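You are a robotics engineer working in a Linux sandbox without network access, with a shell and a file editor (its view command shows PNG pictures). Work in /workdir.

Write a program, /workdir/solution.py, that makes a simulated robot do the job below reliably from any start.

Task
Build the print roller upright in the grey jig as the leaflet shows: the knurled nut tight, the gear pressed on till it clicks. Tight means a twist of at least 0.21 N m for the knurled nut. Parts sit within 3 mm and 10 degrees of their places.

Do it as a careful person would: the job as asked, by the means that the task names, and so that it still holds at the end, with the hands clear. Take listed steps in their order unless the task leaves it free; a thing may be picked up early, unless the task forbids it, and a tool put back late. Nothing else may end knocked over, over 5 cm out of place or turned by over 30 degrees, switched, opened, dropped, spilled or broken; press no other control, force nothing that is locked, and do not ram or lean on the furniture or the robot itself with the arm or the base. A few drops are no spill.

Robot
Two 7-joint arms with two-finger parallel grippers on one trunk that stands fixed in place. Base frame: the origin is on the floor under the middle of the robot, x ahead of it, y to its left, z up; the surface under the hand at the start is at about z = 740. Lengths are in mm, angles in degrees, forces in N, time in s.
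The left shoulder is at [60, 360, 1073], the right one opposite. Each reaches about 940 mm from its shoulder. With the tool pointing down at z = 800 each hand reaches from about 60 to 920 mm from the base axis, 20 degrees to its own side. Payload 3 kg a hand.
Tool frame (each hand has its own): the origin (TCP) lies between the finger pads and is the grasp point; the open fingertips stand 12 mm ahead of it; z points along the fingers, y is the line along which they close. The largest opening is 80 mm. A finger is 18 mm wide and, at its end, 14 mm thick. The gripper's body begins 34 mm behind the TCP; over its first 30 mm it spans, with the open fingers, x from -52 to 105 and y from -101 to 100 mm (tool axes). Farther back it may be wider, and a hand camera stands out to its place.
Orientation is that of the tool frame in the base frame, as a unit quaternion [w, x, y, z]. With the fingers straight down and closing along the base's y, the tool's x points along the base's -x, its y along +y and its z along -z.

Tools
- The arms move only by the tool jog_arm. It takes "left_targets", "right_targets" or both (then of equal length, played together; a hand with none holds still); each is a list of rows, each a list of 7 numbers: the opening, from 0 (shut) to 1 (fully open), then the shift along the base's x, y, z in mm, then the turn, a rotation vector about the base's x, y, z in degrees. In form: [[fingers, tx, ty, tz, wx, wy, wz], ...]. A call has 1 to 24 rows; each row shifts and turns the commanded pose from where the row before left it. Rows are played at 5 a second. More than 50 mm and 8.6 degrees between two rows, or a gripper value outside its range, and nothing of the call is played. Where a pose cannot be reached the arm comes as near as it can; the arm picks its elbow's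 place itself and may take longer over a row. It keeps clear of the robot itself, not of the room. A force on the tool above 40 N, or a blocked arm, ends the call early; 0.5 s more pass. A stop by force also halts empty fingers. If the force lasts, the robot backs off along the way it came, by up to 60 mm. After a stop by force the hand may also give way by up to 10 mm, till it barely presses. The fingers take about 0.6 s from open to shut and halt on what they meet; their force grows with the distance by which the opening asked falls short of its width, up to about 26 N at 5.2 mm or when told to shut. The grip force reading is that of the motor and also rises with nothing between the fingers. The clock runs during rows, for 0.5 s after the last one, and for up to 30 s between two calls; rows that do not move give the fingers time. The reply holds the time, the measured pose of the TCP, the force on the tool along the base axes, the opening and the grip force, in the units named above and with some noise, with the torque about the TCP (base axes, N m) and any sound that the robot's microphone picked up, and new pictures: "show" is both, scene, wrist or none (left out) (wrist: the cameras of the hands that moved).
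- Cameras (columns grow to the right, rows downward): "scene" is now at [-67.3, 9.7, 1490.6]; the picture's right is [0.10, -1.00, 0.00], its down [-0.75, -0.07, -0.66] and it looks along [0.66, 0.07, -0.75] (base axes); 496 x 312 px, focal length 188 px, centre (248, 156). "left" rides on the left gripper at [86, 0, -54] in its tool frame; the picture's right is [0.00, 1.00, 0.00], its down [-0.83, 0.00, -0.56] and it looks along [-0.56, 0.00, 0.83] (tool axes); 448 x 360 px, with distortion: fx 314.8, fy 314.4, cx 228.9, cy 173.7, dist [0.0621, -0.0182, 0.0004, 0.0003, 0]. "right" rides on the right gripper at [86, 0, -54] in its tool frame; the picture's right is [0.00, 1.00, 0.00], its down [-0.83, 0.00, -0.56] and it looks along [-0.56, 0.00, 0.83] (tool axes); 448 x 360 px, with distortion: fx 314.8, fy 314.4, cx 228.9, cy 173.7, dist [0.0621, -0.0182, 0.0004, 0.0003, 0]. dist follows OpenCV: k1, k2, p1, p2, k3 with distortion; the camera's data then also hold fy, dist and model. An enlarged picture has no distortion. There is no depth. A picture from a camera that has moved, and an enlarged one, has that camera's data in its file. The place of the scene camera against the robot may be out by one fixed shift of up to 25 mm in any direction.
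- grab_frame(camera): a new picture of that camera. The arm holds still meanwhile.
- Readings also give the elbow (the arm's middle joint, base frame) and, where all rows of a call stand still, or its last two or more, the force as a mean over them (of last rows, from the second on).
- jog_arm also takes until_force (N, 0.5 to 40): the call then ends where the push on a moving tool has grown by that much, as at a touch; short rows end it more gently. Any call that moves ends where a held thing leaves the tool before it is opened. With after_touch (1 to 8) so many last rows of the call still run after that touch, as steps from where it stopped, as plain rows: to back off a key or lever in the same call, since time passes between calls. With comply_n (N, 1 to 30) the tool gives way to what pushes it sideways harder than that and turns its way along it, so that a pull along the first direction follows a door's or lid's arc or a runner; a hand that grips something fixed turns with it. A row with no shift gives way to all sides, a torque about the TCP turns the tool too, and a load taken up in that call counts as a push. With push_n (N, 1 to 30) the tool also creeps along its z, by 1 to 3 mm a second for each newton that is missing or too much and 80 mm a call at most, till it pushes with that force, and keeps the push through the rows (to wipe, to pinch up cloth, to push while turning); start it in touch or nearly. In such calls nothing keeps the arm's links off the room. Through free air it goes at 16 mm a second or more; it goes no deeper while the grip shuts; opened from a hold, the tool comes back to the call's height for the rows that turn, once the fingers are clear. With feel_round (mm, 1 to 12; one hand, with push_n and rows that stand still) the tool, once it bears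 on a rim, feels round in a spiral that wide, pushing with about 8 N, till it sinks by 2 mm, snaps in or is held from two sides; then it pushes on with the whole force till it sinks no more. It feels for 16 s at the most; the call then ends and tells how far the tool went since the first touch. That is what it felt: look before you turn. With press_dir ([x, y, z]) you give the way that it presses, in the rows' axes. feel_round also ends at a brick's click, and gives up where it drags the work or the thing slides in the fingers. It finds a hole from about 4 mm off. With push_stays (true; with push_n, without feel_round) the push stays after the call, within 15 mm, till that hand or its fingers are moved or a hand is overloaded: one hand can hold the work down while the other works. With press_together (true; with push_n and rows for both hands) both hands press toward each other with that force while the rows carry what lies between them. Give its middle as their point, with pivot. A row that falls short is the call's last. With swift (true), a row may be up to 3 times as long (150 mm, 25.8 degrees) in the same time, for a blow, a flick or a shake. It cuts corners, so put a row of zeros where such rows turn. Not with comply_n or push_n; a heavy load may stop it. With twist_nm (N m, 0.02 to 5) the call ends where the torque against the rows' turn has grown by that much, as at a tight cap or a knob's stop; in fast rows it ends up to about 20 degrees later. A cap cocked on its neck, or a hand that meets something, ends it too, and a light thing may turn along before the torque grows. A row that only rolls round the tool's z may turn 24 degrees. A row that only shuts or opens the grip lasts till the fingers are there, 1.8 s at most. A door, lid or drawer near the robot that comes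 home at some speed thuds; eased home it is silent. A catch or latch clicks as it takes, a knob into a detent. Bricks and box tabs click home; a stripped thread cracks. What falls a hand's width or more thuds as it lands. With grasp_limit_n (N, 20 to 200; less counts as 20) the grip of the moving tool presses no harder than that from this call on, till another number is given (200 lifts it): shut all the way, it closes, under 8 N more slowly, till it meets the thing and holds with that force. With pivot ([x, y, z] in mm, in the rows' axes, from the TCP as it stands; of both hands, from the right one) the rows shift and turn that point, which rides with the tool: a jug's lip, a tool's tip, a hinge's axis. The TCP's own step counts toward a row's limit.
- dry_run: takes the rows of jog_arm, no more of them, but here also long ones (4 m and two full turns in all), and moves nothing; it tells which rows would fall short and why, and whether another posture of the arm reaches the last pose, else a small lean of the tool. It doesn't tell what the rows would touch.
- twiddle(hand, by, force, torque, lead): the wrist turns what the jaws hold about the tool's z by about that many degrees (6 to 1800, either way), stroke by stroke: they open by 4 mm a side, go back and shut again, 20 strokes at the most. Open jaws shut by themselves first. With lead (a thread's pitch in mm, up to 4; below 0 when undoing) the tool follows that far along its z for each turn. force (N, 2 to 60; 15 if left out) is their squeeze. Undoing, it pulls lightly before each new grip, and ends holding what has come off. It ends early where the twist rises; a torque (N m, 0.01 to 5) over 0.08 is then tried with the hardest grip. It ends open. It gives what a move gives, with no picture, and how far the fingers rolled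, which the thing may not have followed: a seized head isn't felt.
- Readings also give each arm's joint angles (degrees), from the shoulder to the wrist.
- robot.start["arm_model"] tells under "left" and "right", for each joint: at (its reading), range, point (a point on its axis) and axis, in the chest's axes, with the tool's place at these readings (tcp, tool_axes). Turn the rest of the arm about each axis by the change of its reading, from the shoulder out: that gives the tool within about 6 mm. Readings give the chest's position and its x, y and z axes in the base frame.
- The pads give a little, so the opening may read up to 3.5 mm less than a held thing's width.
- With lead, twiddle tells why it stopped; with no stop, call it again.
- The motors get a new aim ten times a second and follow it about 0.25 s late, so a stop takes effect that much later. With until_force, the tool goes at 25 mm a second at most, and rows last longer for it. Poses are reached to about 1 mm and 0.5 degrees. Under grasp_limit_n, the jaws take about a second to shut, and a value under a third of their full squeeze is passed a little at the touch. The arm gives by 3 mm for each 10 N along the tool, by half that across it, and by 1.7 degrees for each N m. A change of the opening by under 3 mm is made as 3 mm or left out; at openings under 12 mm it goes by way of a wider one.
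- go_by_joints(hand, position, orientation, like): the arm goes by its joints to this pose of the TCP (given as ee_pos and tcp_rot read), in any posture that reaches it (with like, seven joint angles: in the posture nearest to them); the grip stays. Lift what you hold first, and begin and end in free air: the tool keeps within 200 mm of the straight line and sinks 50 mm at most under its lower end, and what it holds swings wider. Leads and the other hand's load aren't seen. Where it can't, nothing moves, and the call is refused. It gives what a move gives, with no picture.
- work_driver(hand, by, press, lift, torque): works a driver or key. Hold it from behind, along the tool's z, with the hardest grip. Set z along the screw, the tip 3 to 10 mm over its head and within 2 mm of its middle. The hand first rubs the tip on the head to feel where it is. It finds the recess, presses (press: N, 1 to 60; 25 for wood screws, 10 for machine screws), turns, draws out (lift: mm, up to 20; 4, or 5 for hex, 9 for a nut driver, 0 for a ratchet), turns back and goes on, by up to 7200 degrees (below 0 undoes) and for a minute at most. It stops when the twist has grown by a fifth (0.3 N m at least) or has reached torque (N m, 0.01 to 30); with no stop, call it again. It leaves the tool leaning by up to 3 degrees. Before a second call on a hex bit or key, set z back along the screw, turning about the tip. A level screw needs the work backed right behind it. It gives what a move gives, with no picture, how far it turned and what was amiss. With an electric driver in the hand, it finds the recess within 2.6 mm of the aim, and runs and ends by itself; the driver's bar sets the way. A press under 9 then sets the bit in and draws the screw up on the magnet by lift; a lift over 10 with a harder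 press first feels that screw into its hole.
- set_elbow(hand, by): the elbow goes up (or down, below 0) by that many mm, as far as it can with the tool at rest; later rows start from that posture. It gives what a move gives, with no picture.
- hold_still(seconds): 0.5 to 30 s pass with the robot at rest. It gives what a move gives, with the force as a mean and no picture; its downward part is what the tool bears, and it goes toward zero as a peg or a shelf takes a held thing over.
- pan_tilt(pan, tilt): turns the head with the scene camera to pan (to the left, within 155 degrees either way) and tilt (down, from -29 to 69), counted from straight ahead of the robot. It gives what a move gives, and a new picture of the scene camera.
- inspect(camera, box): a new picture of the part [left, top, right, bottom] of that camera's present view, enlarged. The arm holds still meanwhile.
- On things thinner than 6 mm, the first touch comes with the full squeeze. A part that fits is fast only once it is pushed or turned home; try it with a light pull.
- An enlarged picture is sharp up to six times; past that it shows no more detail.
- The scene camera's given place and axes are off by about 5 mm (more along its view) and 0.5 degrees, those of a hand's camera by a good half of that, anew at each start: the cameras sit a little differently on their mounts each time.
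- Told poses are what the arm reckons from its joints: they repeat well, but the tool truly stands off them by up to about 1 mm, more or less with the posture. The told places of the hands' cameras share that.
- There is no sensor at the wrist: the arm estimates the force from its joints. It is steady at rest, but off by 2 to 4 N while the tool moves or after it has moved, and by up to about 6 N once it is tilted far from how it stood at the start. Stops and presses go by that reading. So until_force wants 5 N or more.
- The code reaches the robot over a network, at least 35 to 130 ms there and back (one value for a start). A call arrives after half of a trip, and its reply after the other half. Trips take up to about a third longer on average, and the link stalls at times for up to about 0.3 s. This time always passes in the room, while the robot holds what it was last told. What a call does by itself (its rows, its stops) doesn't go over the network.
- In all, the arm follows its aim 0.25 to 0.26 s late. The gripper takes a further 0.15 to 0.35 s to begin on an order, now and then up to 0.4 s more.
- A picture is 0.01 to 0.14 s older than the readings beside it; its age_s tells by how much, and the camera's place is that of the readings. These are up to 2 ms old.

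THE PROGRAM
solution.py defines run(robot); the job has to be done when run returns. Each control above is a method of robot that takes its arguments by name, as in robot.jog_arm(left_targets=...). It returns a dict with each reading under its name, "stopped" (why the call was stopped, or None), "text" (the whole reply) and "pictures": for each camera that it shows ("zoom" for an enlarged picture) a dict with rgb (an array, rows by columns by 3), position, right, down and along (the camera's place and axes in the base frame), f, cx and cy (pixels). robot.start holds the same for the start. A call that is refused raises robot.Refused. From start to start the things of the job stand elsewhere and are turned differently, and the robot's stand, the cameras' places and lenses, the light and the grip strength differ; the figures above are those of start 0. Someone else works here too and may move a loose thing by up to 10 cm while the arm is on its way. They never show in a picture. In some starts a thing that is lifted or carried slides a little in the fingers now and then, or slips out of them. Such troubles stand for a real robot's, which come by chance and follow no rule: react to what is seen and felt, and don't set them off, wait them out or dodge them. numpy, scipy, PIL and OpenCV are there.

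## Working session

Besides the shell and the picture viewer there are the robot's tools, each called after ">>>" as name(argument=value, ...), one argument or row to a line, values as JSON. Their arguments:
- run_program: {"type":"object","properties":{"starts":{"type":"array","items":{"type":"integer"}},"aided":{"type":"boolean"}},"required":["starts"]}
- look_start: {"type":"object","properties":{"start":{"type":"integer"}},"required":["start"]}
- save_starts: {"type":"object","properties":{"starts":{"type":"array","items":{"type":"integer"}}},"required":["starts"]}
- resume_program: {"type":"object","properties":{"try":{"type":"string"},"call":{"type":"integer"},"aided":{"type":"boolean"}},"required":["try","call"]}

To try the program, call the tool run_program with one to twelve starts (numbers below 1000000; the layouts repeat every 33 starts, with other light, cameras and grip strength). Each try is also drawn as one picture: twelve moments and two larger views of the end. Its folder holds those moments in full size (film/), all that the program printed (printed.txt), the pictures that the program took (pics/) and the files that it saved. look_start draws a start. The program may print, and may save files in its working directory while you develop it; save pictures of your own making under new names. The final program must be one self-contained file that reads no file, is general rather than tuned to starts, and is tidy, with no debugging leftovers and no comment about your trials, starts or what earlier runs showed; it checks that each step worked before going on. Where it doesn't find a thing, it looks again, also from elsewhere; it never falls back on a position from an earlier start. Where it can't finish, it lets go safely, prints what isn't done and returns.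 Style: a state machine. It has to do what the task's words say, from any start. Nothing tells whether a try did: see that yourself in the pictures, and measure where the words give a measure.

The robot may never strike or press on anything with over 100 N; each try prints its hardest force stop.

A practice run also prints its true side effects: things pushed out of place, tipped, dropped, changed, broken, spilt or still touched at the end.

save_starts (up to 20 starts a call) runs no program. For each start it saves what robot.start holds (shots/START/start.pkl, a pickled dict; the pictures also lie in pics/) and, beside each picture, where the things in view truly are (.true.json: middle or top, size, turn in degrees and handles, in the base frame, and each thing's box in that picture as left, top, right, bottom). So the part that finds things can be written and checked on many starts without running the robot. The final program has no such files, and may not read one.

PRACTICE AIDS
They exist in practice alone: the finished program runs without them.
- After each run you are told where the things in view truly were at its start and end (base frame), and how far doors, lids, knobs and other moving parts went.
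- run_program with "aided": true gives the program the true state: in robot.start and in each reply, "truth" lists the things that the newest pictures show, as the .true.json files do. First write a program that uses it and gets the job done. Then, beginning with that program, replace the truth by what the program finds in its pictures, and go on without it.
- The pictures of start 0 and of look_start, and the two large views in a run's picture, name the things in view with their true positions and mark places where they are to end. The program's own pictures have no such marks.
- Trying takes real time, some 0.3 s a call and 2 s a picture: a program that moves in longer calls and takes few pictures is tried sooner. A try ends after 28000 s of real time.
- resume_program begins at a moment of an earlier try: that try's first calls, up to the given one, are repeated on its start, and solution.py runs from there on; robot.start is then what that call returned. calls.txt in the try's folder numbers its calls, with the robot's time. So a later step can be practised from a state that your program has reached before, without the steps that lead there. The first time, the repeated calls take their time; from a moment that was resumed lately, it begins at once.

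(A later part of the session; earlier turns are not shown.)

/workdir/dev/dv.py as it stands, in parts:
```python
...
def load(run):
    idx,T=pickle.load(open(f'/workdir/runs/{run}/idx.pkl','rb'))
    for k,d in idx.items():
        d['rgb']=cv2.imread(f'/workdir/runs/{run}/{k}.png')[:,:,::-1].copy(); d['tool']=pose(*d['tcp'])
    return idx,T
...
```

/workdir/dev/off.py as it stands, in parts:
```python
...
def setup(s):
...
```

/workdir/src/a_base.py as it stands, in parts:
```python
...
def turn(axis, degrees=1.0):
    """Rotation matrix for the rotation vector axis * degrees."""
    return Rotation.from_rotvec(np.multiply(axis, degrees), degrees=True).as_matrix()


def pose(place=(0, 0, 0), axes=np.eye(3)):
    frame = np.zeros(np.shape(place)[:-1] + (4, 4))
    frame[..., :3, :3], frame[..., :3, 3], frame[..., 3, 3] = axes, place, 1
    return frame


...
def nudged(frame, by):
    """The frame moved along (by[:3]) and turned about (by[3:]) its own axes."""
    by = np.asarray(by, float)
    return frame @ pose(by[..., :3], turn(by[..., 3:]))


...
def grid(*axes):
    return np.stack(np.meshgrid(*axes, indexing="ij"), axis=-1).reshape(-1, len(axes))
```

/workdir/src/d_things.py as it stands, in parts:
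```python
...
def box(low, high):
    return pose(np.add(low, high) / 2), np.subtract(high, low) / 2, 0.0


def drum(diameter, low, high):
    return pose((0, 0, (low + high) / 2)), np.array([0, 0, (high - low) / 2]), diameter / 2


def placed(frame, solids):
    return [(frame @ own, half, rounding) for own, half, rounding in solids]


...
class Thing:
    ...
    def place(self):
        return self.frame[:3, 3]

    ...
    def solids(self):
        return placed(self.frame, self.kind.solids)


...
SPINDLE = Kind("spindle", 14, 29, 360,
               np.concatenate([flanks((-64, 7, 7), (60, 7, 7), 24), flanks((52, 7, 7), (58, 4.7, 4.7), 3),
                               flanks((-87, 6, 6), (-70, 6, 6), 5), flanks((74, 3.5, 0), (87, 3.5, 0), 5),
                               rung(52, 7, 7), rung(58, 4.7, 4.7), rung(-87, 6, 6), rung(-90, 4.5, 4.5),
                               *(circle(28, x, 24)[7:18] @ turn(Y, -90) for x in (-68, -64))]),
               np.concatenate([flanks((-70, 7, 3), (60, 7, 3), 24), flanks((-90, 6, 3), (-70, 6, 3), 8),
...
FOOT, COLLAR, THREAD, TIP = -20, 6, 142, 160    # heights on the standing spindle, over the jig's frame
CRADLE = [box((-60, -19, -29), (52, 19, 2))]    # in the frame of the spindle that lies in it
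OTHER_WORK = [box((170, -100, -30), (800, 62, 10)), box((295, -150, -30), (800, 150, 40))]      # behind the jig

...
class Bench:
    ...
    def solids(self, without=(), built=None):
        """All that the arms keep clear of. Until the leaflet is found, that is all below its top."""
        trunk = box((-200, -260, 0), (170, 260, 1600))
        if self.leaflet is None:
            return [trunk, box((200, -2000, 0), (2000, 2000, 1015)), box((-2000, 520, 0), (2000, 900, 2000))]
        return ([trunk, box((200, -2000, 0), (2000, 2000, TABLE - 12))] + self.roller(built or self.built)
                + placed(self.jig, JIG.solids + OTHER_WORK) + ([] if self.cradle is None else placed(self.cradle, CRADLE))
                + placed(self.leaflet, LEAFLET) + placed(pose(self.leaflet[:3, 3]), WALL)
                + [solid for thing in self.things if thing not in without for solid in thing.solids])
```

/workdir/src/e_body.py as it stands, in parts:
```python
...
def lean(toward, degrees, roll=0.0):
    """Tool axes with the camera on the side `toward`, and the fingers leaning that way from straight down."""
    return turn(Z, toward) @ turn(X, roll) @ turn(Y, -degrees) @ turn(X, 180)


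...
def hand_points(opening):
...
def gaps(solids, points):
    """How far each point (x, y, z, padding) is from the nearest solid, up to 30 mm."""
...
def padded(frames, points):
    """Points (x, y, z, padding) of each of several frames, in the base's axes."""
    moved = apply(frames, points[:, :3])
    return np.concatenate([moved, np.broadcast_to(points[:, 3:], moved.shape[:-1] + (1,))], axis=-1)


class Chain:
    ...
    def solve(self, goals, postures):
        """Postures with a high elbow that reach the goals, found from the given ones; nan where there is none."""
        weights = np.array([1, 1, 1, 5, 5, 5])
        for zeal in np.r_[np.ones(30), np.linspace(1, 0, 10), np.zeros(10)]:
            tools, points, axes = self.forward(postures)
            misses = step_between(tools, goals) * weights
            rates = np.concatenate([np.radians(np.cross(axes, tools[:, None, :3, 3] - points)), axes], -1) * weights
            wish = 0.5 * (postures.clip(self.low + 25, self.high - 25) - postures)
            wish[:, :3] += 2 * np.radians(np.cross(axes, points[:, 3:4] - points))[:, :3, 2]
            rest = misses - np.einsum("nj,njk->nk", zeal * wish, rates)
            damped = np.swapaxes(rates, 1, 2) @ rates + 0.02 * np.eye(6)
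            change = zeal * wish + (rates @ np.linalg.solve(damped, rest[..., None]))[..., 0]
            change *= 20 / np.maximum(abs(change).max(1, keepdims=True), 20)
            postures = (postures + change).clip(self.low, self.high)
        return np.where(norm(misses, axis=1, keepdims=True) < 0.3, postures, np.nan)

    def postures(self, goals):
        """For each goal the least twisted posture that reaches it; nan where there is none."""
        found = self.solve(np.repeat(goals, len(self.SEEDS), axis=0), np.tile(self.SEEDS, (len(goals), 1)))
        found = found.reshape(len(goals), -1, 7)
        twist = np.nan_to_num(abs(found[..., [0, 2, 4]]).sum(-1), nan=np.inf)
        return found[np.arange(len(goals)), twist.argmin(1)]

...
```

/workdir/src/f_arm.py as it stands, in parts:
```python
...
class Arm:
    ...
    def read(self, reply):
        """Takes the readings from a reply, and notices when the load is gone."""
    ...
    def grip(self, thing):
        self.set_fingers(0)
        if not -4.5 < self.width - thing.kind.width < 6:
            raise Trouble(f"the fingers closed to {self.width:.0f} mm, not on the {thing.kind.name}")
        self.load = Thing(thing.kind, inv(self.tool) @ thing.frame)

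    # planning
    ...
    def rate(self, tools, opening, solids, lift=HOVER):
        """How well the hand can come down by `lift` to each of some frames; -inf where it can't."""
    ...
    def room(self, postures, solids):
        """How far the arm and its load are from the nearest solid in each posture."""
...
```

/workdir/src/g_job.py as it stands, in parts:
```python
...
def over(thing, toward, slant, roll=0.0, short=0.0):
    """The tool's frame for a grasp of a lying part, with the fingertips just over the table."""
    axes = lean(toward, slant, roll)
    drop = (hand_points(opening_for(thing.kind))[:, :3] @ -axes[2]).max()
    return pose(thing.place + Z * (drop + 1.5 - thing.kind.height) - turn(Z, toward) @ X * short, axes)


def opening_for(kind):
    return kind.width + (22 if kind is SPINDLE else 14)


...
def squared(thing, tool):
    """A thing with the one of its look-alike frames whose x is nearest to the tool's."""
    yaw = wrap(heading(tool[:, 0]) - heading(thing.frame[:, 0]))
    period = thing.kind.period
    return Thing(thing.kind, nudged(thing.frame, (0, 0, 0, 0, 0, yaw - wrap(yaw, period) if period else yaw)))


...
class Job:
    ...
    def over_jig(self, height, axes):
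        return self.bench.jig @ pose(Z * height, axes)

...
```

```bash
    STATIONS = ((400, 320), (400, 0), (620, 0), (840, 0), (840, 300), (620, 320))
    MORE_STATIONS = ((510, 430), (330, 420), (330, 160), (330, -130), (510, -150), (730, -150), (900, 150), (680, 160))
    MOST_TROUBLES = 25

    def __init__(self, robot):
        self.robot, self.bench = robot, Bench()
        self.left = Arm(robot, "left", pose((400, 280, 1100), lean(90, 0)))
        self.right = Arm(robot, "right", pose((400, -430, 1100), lean(180, 0)))
        self.arm = self.right       # the one at work
        self.plan = None
        self.lost_at = None         # where a thing was before it went missing

    def run(self):
        state, troubles = self.prepare, 0
        while state:
            try:
                state = state()
            except (Trouble, self.robot.Refused) as trouble:
                print(f"{state.__name__}: {trouble}")
                troubles += 1
                state = None if state == self.give_up else self.recover if troubles < self.MOST_TROUBLES else self.give_up
        left = [kind.name for kind in BUILD[self.bench.built:]]
        print(f"Not done: {', '.join(left)}" if left else "The print roller is built.")

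    # helpers of the states

    def go(self, arm, goal):
        """Takes an arm to a frame, once the other one is out of its way."""
        other = self.left if arm is self.right else self.right
        if self.arm is other:
            other.travel(other.rest, self.bench.solids() + arm.solids())
            self.arm = arm
        arm.travel(goal, self.bench.solids() + other.solids())

    def look_down_at(self, place):
        """A view from high up of a place on the table; None if the left hand can't get one."""
        ways = grid(range(0, 360, 45), (34, 20, 5))
        tools = np.array([pose((0, 0, HIGH), lean(*way)) for way in ways])
        cameras = tools @ CAMERA_MOUNT
        aims = cameras[:, :3, 3] + cameras[:, :3, 2] * (TABLE - cameras[:, 2, 3:]) / cameras[:, 2, 2:3]
        tools = shifted(tools, (*place[:2], TABLE) - aims)
        marks = self.left.rate(tools, OPEN, self.bench.solids(), lift=0) + 0.2 * ways[:, 1]
        marks -= 0.01 * norm(step_between(self.left.tool, tools)[:, 3:], axis=1)
        if marks.max() == -np.inf:
            return None
        self.go(self.left, tools[marks.argmax()])
        return self.left.look()

    def plan_for(self, thing, mounting, without=(), built=None):
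        """The best way to take a thing, or None."""
        tools, drawbacks = mounting_grasps(thing) if mounting else any_grasps(thing)
        solids = self.bench.solids([thing, *without], built)
        arms = [self.left] if mounting else [self.left, self.right]
        marks = np.array([arm.rate(tools, opening_for(thing.kind), solids) - drawbacks + 3 * (arm is self.arm)
                          for arm in arms])
        arm, best = np.unravel_index(marks.argmax(), marks.shape)
        return Plan(thing, arms[arm], tools[best], mounting) if marks.max() > -np.inf else None

    def plans(self):
        """What could be taken next, in order of preference; None for what turns out impossible."""
        bench = self.bench
        parts = [thing for thing in bench.things if thing.kind in PARTS]
        if bench.built == 0:        # first the parts that the standing roller would bar
            for thing in sorted(parts, key=lambda thing: thing.place[0]):
                near = thing.place[0] > bench.jig[0, 3] - 120
                if near and not any(self.plan_for(thing, way, built=len(BUILD)) for way in (True, False)):
                    yield self.plan_for(thing, False)
        wanted = sorted(bench.of_kind(BUILD[bench.built]), key=lambda thing: norm(thing.place - self.arm.tool[:3, 3]))
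        ways = [(thing, mounting) for mounting in (True, False) for thing in wanted if mounting or thing in parts]
        for thing, mounting in ways:
            yield self.plan_for(thing, mounting)
        for thing, mounting in ways:        # then the neighbours that are in the hand's way
            if plan := self.plan_for(thing, mounting, without=parts):
                hand = padded(plan.tool, hand_points(opening_for(thing.kind)))
                for other in parts:
                    if other is not thing and gaps(other.solids, hand).min() <= 0:
                        yield self.plan_for(other, False)

    def free_place(self):
        """The tool's frame that sets the load down where it can be taken for mounting."""
        arm, kind, solids = self.arm, self.arm.load.kind, self.bench.solids(built=len(BUILD))
        places = apply(self.bench.jig, grid(range(-390, -110, 25), range(-290, 130, 25), kind.height - JIG.height))
        others = np.array([thing.place for thing in self.bench.things] + [self.bench.jig[:3, 3]])
        space = norm(places[:, None] - others, axis=-1).min(1)
        merit = np.minimum(space, 130) - 0.1 * norm(places - arm.tool[:3, 3], axis=1)
        for index in np.argsort(-merit):
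            if space[index] < 70:
                continue
            frames = np.array([pose(places[index], turn(Z, yaw)) for yaw in range(0, 360, 15)])
            tools = frames @ inv(arm.load.frame)
            marks = arm.rate(tools, opening_for(kind), solids) - 0.02 * norm(step_between(arm.tool, tools)[:, 3:], axis=1)
            for best in np.argsort(-marks)[:4]:
                if marks[best] > -np.inf and self.plan_for(Thing(kind, frames[best]), True, built=len(BUILD)):
                    return tools[best]
        raise Trouble(f"there is no free place for the {kind.name}")

    def measure_load(self):
        """Sees how the load really sits between the fingers. Returns whether it was seen."""
        arm, kind = self.arm, self.arm.load.kind
        view = arm.look()
        frame = arm.tool @ arm.load.frame
        if kind is SPINDLE:         # the pads turn its flats to themselves
            frame = pose(frame[:3, 3], arm.tool[:3, :3] @ turn(X, 180))
        spread = (3, 1, 3, 0, 3, 1) if kind is SPINDLE else (3, 1, 3, 1, 3, 3 * bool(kind.period))
        for nudges in (grid(span(9, 1), span(1, 1), span(9, 1), 0, span(12, 3), 0),
                       grid(span(1, 0.5), span(1, 0.5), span(1, 1), 0, 0, span(8, 1) if spread[5] > 1 else 0)):
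            frame, _ = search([view], kind.outline, frame, nudges, 0.8)
        frame, share = settle([view], kind.outline, frame, spread, (1.2, 0.7, 0.5))
        if share > 0.8 * kind.proof:
            arm.load.frame = inv(arm.tool) @ frame
        return share > 0.8 * kind.proof

    def over_jig(self, height, axes):
        return self.bench.jig @ pose(Z * height, axes)

    # the states

    def prepare(self):
        for arm in (self.left, self.right):
            arm.rise(HIGH)
        return self.survey

    def survey(self):
        """Looks over the whole table for the jig, the leaflet and the loose things."""
        bench, views = self.bench, []
        for stations in (self.STATIONS, self.MORE_STATIONS):
            views += filter(None, map(self.look_down_at, stations))
            jigs = (frame for view in reversed(views) for frame in find(TopView(view), JIG))
            bench.jig = next(jigs, None)
            bench.leaflet = None if bench.jig is None else find_leaflet(views, bench.jig)
            if bench.leaflet is not None:
                for view in views:
                    bench.notice(view)
                return self.locate_socket
        raise Trouble("the jig and the leaflet aren't both in sight")

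    def locate_socket(self):
        """Measures the socket where the camera will see the held parts, so that its errors cancel."""
        for height in (110, 30):
            self.go(self.left, self.over_jig(height, lean(0, SLANT)))
            frame, share = measure(self.left.look(), JIG, self.bench.jig)
            if share < 0.8 * JIG.proof:
                self.bench.leaflet = None
                raise Trouble("the jig isn't where it was seen")
            self.bench.jig = frame
        self.left.rise(frame[2, 3] + 110)
        return self.choose

    def seek(self):
        """Looks for what is missing: where it was lost, and then everywhere."""
        stations = sorted(self.STATIONS + self.MORE_STATIONS, key=lambda place: norm(place - self.arm.tool[:2, 3]))
        for place in [self.arm.tool[:2, 3], *stations]:
            if view := self.look_down_at(place):
                self.bench.notice(view)
            if not self.bench.missing():
                return self.choose
        print(f"Not found: {', '.join(kind.name for kind in self.bench.missing())}")
        return self.give_up

    def choose(self):
        if self.bench.built == len(BUILD):
            return self.withdraw
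        if self.bench.missing():
            return self.seek
        self.plan = next(filter(None, self.plans()), None)
        if self.plan is None:
            print(f"No hand can get at the {BUILD[self.bench.built].name}.")
            return self.give_up
        return self.approach

    def approach(self):
        """Goes over the thing and sees that it and its neighbours still lie as planned."""
        plan, arm = self.plan, self.plan.arm
        self.go(arm, shifted(plan.tool, Z * HOVER))
        view = arm.look()
        frame, share = measure(view, plan.thing.kind, plan.thing.frame)
        self.bench.notice(view)
        self.bench.things = [thing for thing in self.bench.things
                             if thing.kind is not plan.thing.kind or norm(thing.place - plan.thing.place) > 20]
        if share < 0.9 * plan.thing.kind.proof:
            raise Trouble(f"the {plan.thing.kind.name} isn't where it was")
        thing = squared(Thing(plan.thing.kind, frame), plan.thing.frame)
        self.bench.things.append(thing)
        plan.thing, plan.tool = thing, thing.frame @ inv(plan.thing.frame) @ plan.tool
        room = gaps(self.bench.solids([thing]), padded(plan.tool, hand_points(opening_for(thing.kind)))).min()
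        return self.pick if room > -1.5 and norm(step_between(arm.tool, plan.tool)[3:]) < 10 else self.choose

    def pick(self):
        plan, arm = self.plan, self.plan.arm
        arm.set_fingers(opening_for(plan.thing.kind))
        arm.glide(shifted(plan.tool, Z * 45))
        if arm.feel(plan.tool) > 3.5:
            raise Trouble(f"the fingers don't get down beside the {plan.thing.kind.name}")
        self.bench.things.remove(plan.thing)
        arm.grip(squared(plan.thing, plan.tool))
        arm.glide(shifted(plan.tool, Z * HOVER), pace=12)
        return self.mount if plan.mounting else self.set_aside

    def set_aside(self):
        arm = self.arm
        tool = self.free_place()
        frame = tool @ arm.load.frame
        self.go(arm, shifted(tool, Z * HOVER))
        self.measure_load()
        if arm.feel(frame @ inv(arm.load.frame)) > 5:
            raise Trouble(f"something lies where the {arm.load.kind.name} was to go")
        self.bench.things.append(Thing(arm.load.kind, frame))
        arm.set_fingers(opening_for(arm.load.kind))
        arm.rise(tool[2, 3] + HOVER)
        arm.set_fingers(OPEN)
        return self.choose

    def mount(self):
        """Lowers the spindle into its socket or a part onto the spindle, feeling around where it meets a rim."""
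        arm, kind, jig = self.left, self.left.load.kind, self.bench.jig
        seat = self.bench.seat(self.bench.built)
        free = -FOOT if kind is SPINDLE else jig[2, 3] + TIP + kind.height - seat[2, 3]
        self.go(arm, shifted(seat, Z * (free + 25)) @ inv(arm.load.frame))
        if not self.measure_load():
            raise Trouble(f"the {kind.name} doesn't sit well in the fingers")
        tool = seat @ inv(arm.load.frame)
        # It is lowered to `aim` mm over its seat, and is on its way home once it is within `enough`.
        aim, enough = {SPINDLE: (0, 5), NUT: (6, 14.5), GEAR: (0, 6)}.get(kind, (1.5, 6))
        barred = max(jig[2, 3] + TIP - 95 - tool[2, 3], 0) * (kind is not SPINDLE)     # by the camera's bracket
        arm.glide(shifted(tool, Z * (free + 5)))
        arm.heard = ""
        for x, y, yaw in FEELING:
            tool = shifted(turned_about(seat, yaw) @ inv(arm.load.frame), (x, y, 0))
            arm.glide(shifted(tool, Z * (arm.tool[2, 3] - tool[2, 3])))
            if aim + arm.feel(shifted(tool, Z * (aim + barred))) < enough:
                break
            arm.rise(arm.tool[2, 3] + 5)
        else:
            raise Trouble(f"the {kind.name} doesn't go on")
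        if kind is NUT:
            return self.tighten
        arm.set_fingers(OPEN)
        if kind is SPINDLE:
            arm.glide(arm.tool @ pose((20, 0, -50)))
        else:
            arm.rise(jig[2, 3] + TIP + 35)
        return self.press if kind is GEAR else self.inspect

    def tighten(self):
        """Screws the nut down until it twice in a row takes the torque."""
        arm, holds = self.left, 0
        arm.load = None
        for _ in range(8):
            reply = arm.read(self.robot.twiddle(hand=arm.side, by=720, force=15, torque=TORQUE, lead=1.5))
            holds = holds + 1 if "torque asked for" in (reply["stopped"] or "") else 0
            if holds == 2:
                break
        arm.set_fingers(OPEN)
        arm.rise(self.bench.jig[2, 3] + TIP + 35)
        if holds < 2:
            raise Trouble("the nut doesn't get tight")
        return self.inspect

    def press(self):
        """Presses the gear home with the fingertips, one on each side of the pin."""
        arm = self.left
        top = self.bench.seat(self.bench.built) @ pose(12 * Z, lean(0, 0))
        self.go(arm, shifted(top, 30 * Z))
        arm.set_fingers(13)
        arm.glide(shifted(top, 8 * Z))
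        for force in (22, 30, 36):
            if "snap" not in arm.heard:
                arm.glide(shifted(top, -Z * force), pace=1.5, until_force=force)
                arm.glide(shifted(top, 8 * Z))
        arm.glide(shifted(top, 30 * Z))
        arm.set_fingers(OPEN)
        if "snap" not in arm.heard:
            raise Trouble("the gear doesn't click")
        return self.inspect

    def inspect(self):
        """Sees from above whether the thing of this step sits where it belongs."""
        kind = BUILD[self.bench.built]
        seat = self.over_jig(COLLAR, np.eye(3)) if kind is SPINDLE else self.bench.seat(self.bench.built)
        rim = circle(28) if kind is SPINDLE else kind.outline[norm(kind.outline[:, 0], axis=1) > 12]
        self.go(self.left, shifted(self.over_jig(TIP + 35, lean(0, SLANT)), -20 * X))
        view = self.left.look_closely(seat[:3, 3], 36)
        frame, _ = search([view], rim, seat, grid(span(2, 0.5), span(2, 0.5), 0, 0, 0, span(9, 1.5) if kind is GEAR else 0), 0.6)
        frame, share = settle([view], rim, frame, (1, 1, 2, 0, 0, 2 * (kind is GEAR)), (1, 0.6, 0.4))
        if share > 0.45 and norm(step_between(seat, frame)[:3]) < 3:
            self.bench.built += 1
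        return self.choose

    def recover(self):
        """Gets the hand clear after a trouble, and goes on from what it then holds and sees."""
        arm, bench = self.arm, self.bench
        if bench.leaflet is None:
            return self.prepare
        at_roller = norm((arm.tool - bench.jig)[:2, 3]) < 40
        arm.rise(bench.jig[2, 3] + TIP + 45 if at_roller else TABLE + 20 + HOVER)
        if arm.load:
            return self.mount if arm.load.kind is SPINDLE else self.set_aside
        arm.set_fingers(OPEN)
        return self.inspect if at_roller and bench.built < len(BUILD) else self.choose

    def give_up(self):
        """Sets down what is held and takes the hands away."""
        if self.arm.load:
            self.set_aside()
        return self.withdraw()

    def withdraw(self):
        self.go(self.arm, self.arm.rest)


TORQUE = 0.32
FEELING = [(0, 0, 0), (0, 0, 4), (0, 0, -4)] + [(*(turn(Z, angle) @ X * reach)[:2], 0)
                                                for reach in (1.5, 3) for angle in range(0, 360, 60)]


def turned_about(frame, yaw):
    return pose(frame[:3, 3], turn(Z, yaw) @ frame[:3, :3])


def run(robot):
    Job(robot).run()
EOF
python - <<'EOF'
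s=open('/workdir/src/d_things.py').read()
s=s.replace('''        if self.jig is None:
            self.jig = next(iter(find(top_view, JIG)), None)
''','')
open('/workdir/src/d_things.py','w').write(s)
EOF
cat > dev/off.py <<'EOF'
# offline planner check on all layouts with a fake robot
from dv import *
NM={'bearer':DISC,'red print':RED,'blue print':BLUE,'white sp':SPACER,'knurled':NUT,'black dr':GEAR,'square sp':SPINDLE}
def layout(s):
    th={}
    for c in ['scene','left','right']:
        for t in json.load(open(f'/workdir/shots/{s}/pics/000_{c}.true.json'))['things']: th[(t['name'],tuple(t['centre']))]=t
    return list(th.values())
class R: 
    class Refused(Exception): pass
def setup(s):
    r=R(); r.start=pickle.load(open(f'/workdir/shots/{s}/start.pkl','rb')); j=Job(r); b=j.bench
    for t in layout(s):
        c=np.array(t['centre'])
        for n,k in NM.items():
            if t['name'].startswith(n): b.things.append(Thing(k,pose((*c[:2],TABLE+k.height),turn(Z,t['yaw']))))
        if t['name']=='leaflet': b.leaflet=nudged(pose(c,turn(Z,t['yaw'])),(0,-95,-133,0,0,0))
    b.cradle=b.of_kind(SPINDLE)[0].frame; b.jig=shifted(b.cradle,(2,-135,1))
    if b.leaflet is None: b.leaflet=shifted(b.cradle,(0,45,-29))
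    for a in(j.left,j.right): a.tool=a.rest; a.posture=a.chain.postures(a.rest[None])[0]
    j.arm=j.left
    return j
def travel(self,goal,solids):
    t0=time.time(); r=self.route(goal,solids); self.posture=r[-1]; self.tool=goal; LOG.append((len(r),time.time()-t0))
Arm.travel=travel; LOG=[]
if __name__=='__main__':
  for s in map(int,sys.argv[1:]) if sys.argv[1:] else range(33):
    j=setup(s); b=j.bench; out=[]; t0=time.time(); LOG.clear()
    try:
        for h in(110,30,110): j.go(j.left,j.over_jig(h,lean(0,SLANT)))
        while b.built<12 and len(out)<30:
            p=next(filter(None,j.plans()),None)
            if p is None: raise Trouble(f'no plan {BUILD[b.built].name} {[t.place for t in b.of_kind(BUILD[b.built])]}')
            a=p.arm; k=p.thing.kind; j.go(a,shifted(p.tool,Z*HOVER)); q=a.chain.solve(p.tool[None],a.posture[None])[0]
            room=gaps(b.solids([p.thing]),padded(p.tool,hand_points(opening_for(k)))).min()
            b.things.remove(p.thing); a.load=Thing(k,inv(p.tool)@squared(p.thing,p.tool).frame)
            d=f"[az{heading(p.tool[:,0]):.0f} l{np.degrees(np.arcsin(p.tool[2,0])):.0f} r{np.degrees(np.arcsin(-p.tool[2,1])):.0f} gap{room:.0f} j4={q[3]:.0f}]"
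            if p.mounting:
                if k is SPINDLE: a.load.frame=pose((0,0,2),turn(X,180))
                seat=b.seat(b.built); free=20 if k is SPINDLE else 930+k.height-seat[2,3]
                j.go(a,shifted(seat,Z*(free+25))@inv(a.load.frame)); a.load=None; b.built+=1
                if k is SPINDLE:
                    out.append('spindle'+d+str(a.posture.astype(int))); a.tool=a.tool@pose((-25,0,-50)); a.posture=a.chain.solve(a.tool[None],a.posture[None])[0]
                elif room<3 or q[3]<45: out.append('!'+k.name[:3]+d)
                j.go(a,shifted(j.over_jig(TIP+35,lean(0,SLANT)),-20*X))
            else:
                t=j.free_place(); j.go(a,shifted(t,Z*HOVER)); b.things.append(Thing(k,t@a.load.frame)); a.load=None
                out.append(f"{b.built}:{a.side[0]}-{k.name[:3]}{p.thing.place[:2].astype(int)}"+d)
        j.withdraw()
    except Trouble as e: out.append(f'FAIL@{b.built} {e}')
    print(s,f'{time.time()-t0:.0f}s',f'{max(l[1] for l in LOG):.1f}',' '.join(out),flush=True)
EOF
cd dev && export OMP_NUM_THREADS=1 OPENBLAS_NUM_THREADS=1 && timeout 500 python off.py 0 1 2 6 19
```

```text
Traceback (most recent call last):
  File "/workdir/dev/off.py", line 51, in <module>
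    print(s,f'{time.time()-t0:.0f}s',f'{max(l[1] for l in LOG):.1f}',' '.join(out),flush=True)
                                        ~~~^^^^^^^^^^^^^^^^^^^
ValueError: max() iterable argument is empty
```

```bash
cd /workdir/dev && export OMP_NUM_THREADS=1 OPENBLAS_NUM_THREADS=1 && sed -i 's/max(l\[1\] for l in LOG)/max([0]+[l[1] for l in LOG])/' off.py && python off.py 0 && cat > d9.py <<'EOF'
from off import *
j=setup(0); ch=j.left.chain
g=j.over_jig(110,lean(0,40))
print(j.left.posture,j.right.posture)
print(ch.solve(np.repeat(g[None],5,0),ch.SEEDS))
q=ch.postures(g[None]); 
for s in j.bench.solids()+j.right.solids(): print(round(j.left.room(q,[s])[0]),round(j.left.room(j.left.posture[None],[s])[0]),end='; ')
EOF
python d9.py
```

```text
0 0s 0.0 FAIL@0 the left hand finds no clear way
[ 10.88 -37.31   2.02 149.29   1.32  68.01 -77.99] [ -9.81 -37.7   -1.56 149.55  -1.03  68.14 -10.67]
[[  34.45   41.22  -22.79  104.15  -39.25   -1.32 -118.44]
 [  16.48   39.43   -3.42   99.18  -71.07    7.58  -97.01]
 [    nan     nan     nan     nan     nan     nan     nan]
 [  14.74   39.43   -1.33   98.96  -72.83    8.5   -96.21]
 [  23.78   54.22    4.02   66.07  137.52  -28.91   57.24]]
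30 -52; 30 30; 30 30; 30 30; 30 30; 30 30; 30 30; 30 30; 30 30; 30 19; 30 30; 30 30; 30 30; 30 30; 30 30; 30 30; 30 30; 30 30; 30 30; 30 30; 30 30; 30 30; 30 30; 30 30; 30 30; 30 30; 30 30; 30 30; 30 30; 30 30; 30 30; 30 30; 30 30; 30 30; 
```

```bash
cd /workdir && python - <<'EOF'
s=open('src/d_things.py').read()
s=s.replace('''        trunk = box((-200, -260, 0), (170, 260, 1600))
        if self.leaflet is None:
            return [trunk, box(''','''        trunk = [box((-200, -450, 0), (190, 450, 980)), box((-200, -140, 980), (60, 140, 1600))]
        if self.leaflet is None:
            return [*trunk, box(''').replace("return ([trunk, box(","return ([*trunk, box(")
open('src/d_things.py','w').write(s)
EOF
cd dev && export OMP_NUM_THREADS=1 OPENBLAS_NUM_THREADS=1 && (timeout 560 python off.py $(seq 0 2 32) > o0.txt 2>&1 & timeout 560 python off.py $(seq 1 2 32) > o1.txt 2>&1; wait); cat o0.txt o1.txt | sort -n
```

```text
0 17s 0.2 0:l-whi[871 250][az130 l0 r-12 gap12 j4=42] 0:l-blu[878 150][az-30 l32 r-0 gap8 j4=59] FAIL@0 no plan spindle [array([763., 270., 769.])]
1 6s 0.1 FAIL@0 no plan spindle [array([713., 320., 769.])]
2 9s 0.2 FAIL@0 no plan spindle [array([713., 270., 769.])]
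3 7s 0.2 FAIL@0 no plan spindle [array([713., 270., 769.])]
4 3s 0.1 FAIL@0 no plan spindle [array([713., 320., 769.])]
5 32s 0.2 0:l-blu[882  50][az-30 l42 r-0 gap5 j4=52] 0:l-red[885 171][az-30 l32 r-0 gap12 j4=58] FAIL@0 no plan spindle [array([763., 270., 769.])]
6 5s 0.1 FAIL@0 no plan spindle [array([713., 320., 769.])]
7 7s 0.2 0:l-bea[745 207][az80 l0 r-0 gap9 j4=87] FAIL@0 no plan spindle [array([713., 270., 769.])]
8 9s 0.1 0:l-whi[885  71][az-20 l32 r-0 gap12 j4=40] FAIL@0 no plan spindle [array([763., 270., 769.])]
9 9s 0.1 0:l-whi[818 153][az0 l20 r-0 gap12 j4=77] FAIL@0 no plan spindle [array([713., 320., 769.])]
10 1s 0.1 FAIL@0 no plan spindle [array([713., 320., 769.])]
11 3s 0.1 FAIL@0 no plan spindle [array([763., 370., 769.])]
12 10s 0.1 0:l-red[861 194][az-30 l20 r-0 gap6 j4=62] FAIL@0 no plan spindle [array([763., 270., 769.])]
13 14s 0.2 0:l-whi[907 155][az10 l42 r-0 gap8 j4=48] FAIL@0 no plan spindle [array([763., 270., 769.])]
14 9s 0.1 0:l-whi[858 124][az-20 l20 r-0 gap12 j4=56] FAIL@0 no plan spindle [array([763., 320., 769.])]
15 5s 0.2 0:l-red[855  72][az10 l32 r-0 gap12 j4=55] FAIL@0 no plan spindle [array([763., 270., 769.])]
16 5s 0.1 FAIL@0 no plan spindle [array([713., 370., 769.])]
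17 3s 0.2 FAIL@0 no plan spindle [array([713., 270., 769.])]
18 5s 0.1 FAIL@0 no plan spindle [array([713., 320., 769.])]
19 14s 0.2 0:l-blu[923 196][az0 l42 r-0 gap12 j4=52] 0:l-whi[940 371][az-11 l41 r12 gap6 j4=48] FAIL@0 no plan spindle [array([813., 420., 769.])]
20 1s 0.1 FAIL@0 no plan spindle [array([713., 370., 769.])]
21 6s 0.1 FAIL@0 no plan spindle [array([713., 370., 769.])]
22 5s 0.1 FAIL@0 no plan spindle [array([713., 270., 769.])]
23 5s 0.1 FAIL@0 no plan spindle [array([713., 320., 769.])]
24 6s 0.2 FAIL@0 no plan spindle [array([763., 420., 769.])]
25 10s 0.2 FAIL@0 no plan spindle [array([713., 270., 769.])]
26 8s 0.1 FAIL@0 no plan spindle [array([763., 270., 769.])]
27 7s 0.1 FAIL@0 no plan spindle [array([713., 320., 769.])]
28 6s 0.1 FAIL@0 no plan spindle [array([713., 320., 769.])]
29 10s 0.1 0:l-whi[857 365][az140 l0 r-12 gap11 j4=58] FAIL@0 no plan spindle [array([763., 370., 769.])]
30 7s 0.1 0:l-whi[871 121][az10 l32 r-0 gap12 j4=56] FAIL@0 no plan spindle [array([763., 320., 769.])]
31 9s 0.3 FAIL@0 no plan spindle [array([763., 270., 769.])]
32 6s 0.1 FAIL@0 no plan spindle [array([713., 320., 769.])]
```

```bash
cd /workdir && python - <<'EOF'
s=open('src/d_things.py').read()
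s=s.replace('''CRADLE = [box((-60, -19, -29), (52, 19, 2))]    # in the frame of the spindle that lies in it
''','''CRADLE = [box((-58, -19, -29), (50, 19, -23)),      # in the frame of the spindle that lies in it
          box((-56, -17, -29), (-44, 17, 3)), box((36, -17, -29), (48, 17, 3))]
''')
open('src/d_things.py','w').write(s)
s=open('src/f_arm.py').read()
s=s.replace('''        self.load = Thing(thing.kind, inv(self.tool) @ thing.frame)
''','''        frame = inv(self.tool) @ thing.frame
        aslant = np.degrees(np.arcsin(frame[1, 2]))     # the pads turn it square to themselves
        self.load = Thing(thing.kind, nudged(frame, (0, 0, 0, -aslant, 0, 0)))
''')
open('src/f_arm.py','w').write(s)
s=open('src/g_job.py').read()
s=s.replace('''        if kind is SPINDLE:         # the pads turn its flats to themselves
            frame = pose(frame[:3, 3], arm.tool[:3, :3] @ turn(X, 180))
''','')
open('src/g_job.py','w').write(s)
s=open('dev/off.py').read()
s=s.replace("a.load=Thing(k,inv(p.tool)@squared(p.thing,p.tool).frame)","f=inv(p.tool)@squared(p.thing,p.tool).frame; a.load=Thing(k,nudged(f,(0,0,0,-np.degrees(np.arcsin(f[1,2])),0,0))); assert abs(a.load.frame[1,2])<0.1,a.load.frame")
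s=s.replace("                if k is SPINDLE: a.load.frame=pose((0,0,2),turn(X,180))\n","")
open('dev/off.py','w').write(s)
EOF
cd dev && export OMP_NUM_THREADS=1 OPENBLAS_NUM_THREADS=1 && (timeout 560 python off.py $(seq 0 2 32) > o0.txt 2>&1 & timeout 560 python off.py $(seq 1 2 32) > o1.txt 2>&1; wait); cat o0.txt o1.txt | sort -n | tr -s ' '
```

```text
0 24s 0.5 0:l-whi[871 250][az130 l0 r-12 gap12 j4=42] 0:l-blu[878 150][az-30 l32 r-0 gap8 j4=59] spindle[az0 l0 r17 gap3 j4=81][ 38 42 -17 107 -149 57 -4]
1 22s 0.4 spindle[az0 l0 r17 gap3 j4=98][ 40 35 -19 121 -153 63 0] 6:l-red[875 23][az10 l42 r-0 gap12 j4=37] 7:l-whi[802 140][az97 l31 r-12 gap2 j4=50] 11:l-gea[286 221][az140 l32 r-0 gap12 j4=156]
2 31s 1.9 spindle[az0 l0 r15 gap4 j4=97][ 39 36 -14 117 -148 63 -5] 6:r-red[ 822 -105][az0 l20 r-0 gap12 j4=69] 7:l-whi[884 281][az-47 l31 r12 gap9 j4=65] 8:r-blu[805 66][az70 l42 r-0 gap4 j4=50] 10:l-knu[290 156][az130 l32 r-0 gap12 j4=148]
3 19s 0.7 spindle[az0 l0 r15 gap5 j4=97][ 39 36 -14 117 -148 63 -5] 6:r-red[797 62][az80 l42 r-0 gap11 j4=47] 8:l-blu[812 204][az-90 l20 r-0 gap9 j4=64]
4 11s 0.9 spindle[az0 l0 r20 gap2 j4=98][ 40 35 -19 121 -153 63 0]
5 45s 0.5 0:l-blu[882 50][az-30 l42 r-0 gap5 j4=52] 0:l-red[885 171][az-30 l32 r-0 gap12 j4=58] spindle[az0 l0 r20 gap3 j4=80][ 38 42 -17 107 -149 57 -4] 7:l-whi[811 36][az40 l42 r-0 gap11 j4=51] 9:l-bea[726 48][az110 l0 r-0 gap12 j4=75]
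6 11s 0.3 spindle[az0 l0 r13 gap6 j4=99][ 40 35 -19 121 -153 63 0] !blu[az48 l40 r-0 gap0 j4=55] FAIL@6 no plan red ring [array([943., 306., 760.])]
7 19s 1.6 0:l-bea[745 207][az80 l0 r-0 gap9 j4=87] spindle[az0 l0 r15 gap3 j4=97][ 39 36 -14 117 -148 63 -5] 6:l-red[831 197][az-70 l32 r-0 gap3 j4=68]
8 19s 0.3 0:l-whi[885 71][az-20 l32 r-0 gap12 j4=40] spindle[az0 l0 r15 gap5 j4=82][ 38 42 -17 107 -149 57 -4] 10:l-knu[669 270][az40 l42 r-0 gap7 j4=114]
9 20s 0.5 0:l-whi[818 153][az0 l20 r-0 gap12 j4=77] spindle[az0 l0 r17 gap2 j4=98][ 40 35 -19 121 -153 63 0] !blu[az91 l40 r-0 gap6 j4=35] 7:l-whi[817 290][az-70 l20 r-0 gap5 j4=73]
10 8s 0.4 spindle[az0 l0 r15 gap5 j4=99][ 40 35 -19 121 -153 63 0] !whi[az73 l40 r-0 gap3 j4=29]
11 13s 0.7 spindle[az0 l0 r13 gap6 j4=86][ 39 41 -27 113 -158 58 7] 7:l-whi[886 272][az-91 l41 r12 gap3 j4=46]
12 19s 0.4 spindle[az0 l0 r20 gap3 j4=80][ 38 42 -17 107 -149 57 -4] 6:l-red[861 194][az-6 l20 r-12 gap10 j4=65] 8:r-blu[822 28][az40 l42 r-0 gap12 j4=63]
13 28s 0.4 0:l-whi[907 155][az10 l42 r-0 gap8 j4=48] spindle[az0 l0 r10 gap7 j4=83][ 38 42 -17 107 -149 57 -4] 2:r-red[843 59][az81 l41 r-12 gap10 j4=35] 6:r-red[852 -73][az0 l32 r-0 gap12 j4=60]
14 22s 0.8 0:l-whi[858 124][az-20 l20 r-0 gap12 j4=56] spindle[az0 l0 r13 gap7 j4=85][ 38 41 -21 110 -154 57 0] !red[az40 l40 r-0 gap12 j4=39] 10:l-knu[845 276][az-90 l20 r-0 gap5 j4=47]
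15 11s 0.2 0:l-red[855 72][az10 l32 r-0 gap12 j4=55] spindle[az0 l0 r20 gap3 j4=80][ 38 42 -17 107 -149 57 -4]
16 18s 1.3 spindle[az0 l0 r15 gap5 j4=100][ 41 35 -25 124 -158 63 5] 6:l-red[816 219][az20 l0 r12 gap10 j4=44] 10:l-knu[818 289][az-80 l32 r-0 gap8 j4=69]
17 11s 0.3 spindle[az0 l0 r13 gap6 j4=97][ 39 36 -14 117 -148 63 -5] 8:r-blu[812 49][az60 l42 r-0 gap12 j4=55]
18 20s 0.7 spindle[az0 l0 r15 gap5 j4=99][ 40 35 -19 121 -153 63 0] 7:l-whi[814 182][az-127 l31 r12 gap12 j4=49] 8:l-blu[845 49][az20 l42 r-0 gap12 j4=57] 11:l-gea[290 -19][az150 l20 r-0 gap12 j4=133]
19 15s 0.2 0:l-blu[923 196][az0 l42 r-0 gap12 j4=52] 0:l-whi[940 371][az-11 l41 r12 gap6 j4=48] FAIL@0 the left hand can't reach its goal
20 9s 0.5 spindle[az0 l0 r13 gap7 j4=101][ 41 35 -25 124 -158 63 5] FAIL@11 the left hand can't reach its goal
21 19s 0.3 spindle[az0 l0 r13 gap7 j4=101][ 41 36 -25 124 -158 63 5] !whi[az19 l40 r-0 gap1 j4=75] 6:l-red[811 106][az40 l20 r-0 gap12 j4=62] 11:l-gea[325 180][az110 l20 r-0 gap12 j4=155]
22 24s 4.2 spindle[az0 l0 r20 gap2 j4=95][ 39 36 -14 117 -148 63 -5] 6:l-red[835 134][az-117 l31 r12 gap0 j4=42] 7:r-whi[801 51][az60 l42 r-0 gap12 j4=57] 11:l-gea[375 338][az20 l20 r-0 gap12 j4=155]
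23 17s 0.8 spindle[az0 l0 r22 gap1 j4=97][ 40 35 -19 121 -153 63 0] !whi[az-61 l40 r-0 gap0 j4=76] 9:l-bea[484 415][az160 l0 r-0 gap12 j4=148]
24 6s 0.1 FAIL@0 the left hand can't reach its goal
25 32s 1.5 spindle[az0 l0 r22 gap1 j4=94][ 39 36 -14 117 -148 63 -5] 4:l-blu[819 168][az-107 l31 r12 gap10 j4=66] 6:l-red[774 -27][az10 l20 r-0 gap12 j4=60] 7:l-whi[692 211][az-110 l20 r-0 gap0 j4=97] 8:r-blu[808 64][az60 l42 r-0 gap5 j4=nan]
26 21s 0.5 spindle[az0 l0 r13 gap7 j4=83][ 38 42 -17 107 -149 57 -4] 6:r-red[816 29][az50 l32 r-0 gap12 j4=53] FAIL@7 no plan white spacer [array([935., 276., 749.])]
27 28s 5.9 spindle[az0 l0 r13 gap7 j4=99][ 40 35 -19 121 -153 63 0] !whi[az6 l40 r-0 gap6 j4=44] 6:l-red[838 92][az40 l42 r-0 gap12 j4=54] 7:l-whi[660 260][az80 l0 r-0 gap12 j4=112]
28 20s 1.0 spindle[az0 l0 r22 gap1 j4=97][ 40 35 -19 121 -153 63 0] 6:l-red[823 176][az-127 l31 r12 gap10 j4=41] 10:l-knu[796 -13][az0 l20 r-0 gap12 j4=57]
29 21s 1.2 0:l-whi[857 365][az140 l0 r-12 gap11 j4=58] spindle[az0 l0 r13 gap3 j4=86][ 39 41 -27 113 -158 58 7] 6:l-red[877 139][az30 l42 r-0 gap7 j4=54] 8:l-blu[738 311][az-110 l20 r-0 gap1 j4=86]
30 22s 1.7 0:l-whi[871 121][az10 l32 r-0 gap12 j4=56] spindle[az0 l0 r20 gap3 j4=83][ 38 41 -21 110 -154 57 0] 10:l-knu[880 238][az-87 l31 r12 gap6 j4=53]
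31 22s 0.7 spindle[az0 l0 r22 gap1 j4=79][ 38 42 -17 107 -149 57 -4] 6:r-red[859 -64][az10 l32 r-0 gap12 j4=57] 7:l-whi[844 195][az-90 l20 r-0 gap0 j4=42] 10:l-knu[725 68][az60 l42 r-0 gap7 j4=73]
32 16s 0.6 spindle[az0 l0 r10 gap6 j4=100][ 40 35 -19 121 -153 63 0] 6:l-red[825 180][az-117 l31 r12 gap4 j4=55] 8:l-blu[818 10][az10 l32 r-0 gap12 j4=59]
```

```bash
cd /workdir && python - <<'EOF'
s=open('src/d_things.py').read()
s=s.replace("trunk = [box((-200, -450, 0), (190, 450, 980)), box((-200, -140, 980), (60, 140, 1600))]","trunk = [box((-200, -140, 0), (60, 140, 1600)), *(placed(pose((60, y, 0)), [drum(180, 0, 980)])[0] for y in (-360, 360))]")
s=s.replace("box((200, -2000, 0), (2000, 2000, TABLE - 12))","box((-2000, -2000, 0), (2000, 2000, TABLE - 12))")
open('src/d_things.py','w').write(s)
s=open('src/e_body.py').read()
s=s.replace('''            wish = 0.5 *''','''            rates *= ((postures > self.low) & (postures < self.high))[..., None]
            wish = 0.5 *''')
open('src/e_body.py','w').write(s)
EOF
cd dev && cat > d9.py <<'EOF'
from off import *
for s,P in((6,(943,306)),(26,(935,276)),(19,(940,371))):
    j=setup(s); b=j.bench; t=min(b.things,key=lambda t:norm(t.place[:2]-P))
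    ways=grid(range(-30,41,5),(35,40,45,50),(0,6,12,18,24,30),(0,t.kind.height/2))
    tools=np.array([over(t,*w) for w in ways]); sol=b.solids([t]); o=opening_for(t.kind)
    m=j.left.rate(tools,o,sol); room=gaps(sol,padded(tools,hand_points(o))).min(1)
    q=j.left.chain.postures(tools)
    print(s,(m>-99).sum(),(room>0).sum(),(~np.isnan(q[:,0])).sum(),((room>0)&~np.isnan(q[:,0])).sum())
    for i in np.argsort(-(m-0.2*ways[:,2]))[:10]:
        if m[i]>-99: print('  ',ways[i],round(m[i],1),round(room[i],1),q[i].astype(int),tools[i,:3,3])
EOF
python d9.py
```

```text
6 0 0 449 0
26 20 53 474 53
   [-20.   35.   30.    4.5] 26.3 2.0 [   9   78  -10   49  -35   14 -166] [930.77 277.54 776.82]
   [-20.  35.  30.   0.] 26.3 3.2 [   9   79  -10   46  -33   15 -168] [935.   276.   776.82]
   [-15.  35.  30.   0.] 24.5 3.0 [   6   80   -2   42  -48   22 -157] [935.   276.   776.82]
   [ 0.  40.  30.   4.5] 23.7 2.5 [   7   80    0   41  -62   31 -136] [930.5  276.   779.46]
   [ 5.  45.  30.   4.5] 23.4 1.5 [   9   79   -4   43  -64   30 -127] [930.52 275.61 782.2 ]
   [-15.  35.  24.   0.] 22.2 0.4 [   9   81   -8   44  -26   18 -168] [935.   276.   771.47]
   [ 0.  45.  30.   4.5] 23.1 0.3 [   6   78    0   45  -72   27 -127] [930.5 276.  782.2]
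   [-10.  35.  30.   0.] 23.1 3.2 [   7   81   -1   39  -50   27 -153] [935.   276.   776.82]
   [ 0. 45. 30.  0.] 22.8 1.3 [   6   80    0   42  -70   27 -129] [935.  276.  782.2]
   [-5.  35.  24.   4.5] 21.2 0.7 [   6   81    0   41  -46   28 -150] [930.52 276.39 771.47]
19 224 310 518 246
   [ 0.  40.  18.   4.5] 33.4 11.5 [   4   80  -11   47  -27   14 -155] [935.5  371.   768.11]
   [ 0.  45.  18.   4.5] 33.4 9.5 [   5   80  -15   49  -30    7 -149] [935.5  371.   767.98]
   [ 5.  45.  18.   4.5] 33.3 11.5 [   6   80  -16   47  -35   11 -140] [935.52 370.61 767.98]
   [ 0.  35.  12.   4.5] 31.6 10.4 [   2   81   -6   43  -16   20 -167] [935.5  371.   764.48]
   [-5.  35.  18.   4.5] 32.6 10.4 [   2   80   -7   45  -21   18 -169] [935.52 371.39 768.12]
   [ 5.  40.  18.   4.5] 32.5 11.5 [   5   80  -12   45  -30   18 -148] [935.52 370.61 768.11]
   [-5.  40.  24.   4.5] 33.6 9.7 [   4   79  -12   48  -33   12 -156] [935.52 371.39 771.45]
   [ 5.  50.  18.   4.5] 32.4 9.4 [   7   82  -23   47  -39    5 -130] [935.52 370.61 767.75]
   [-10.   35.   24.    4.5] 33.4 9.9 [   3   79   -8   47  -26   16 -169] [935.57 371.78 771.47]
   [ 0.  40.  12.   4.5] 30.9 7.4 [   2   80   -7   47  -18   12 -163] [935.5  371.   764.47]
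```

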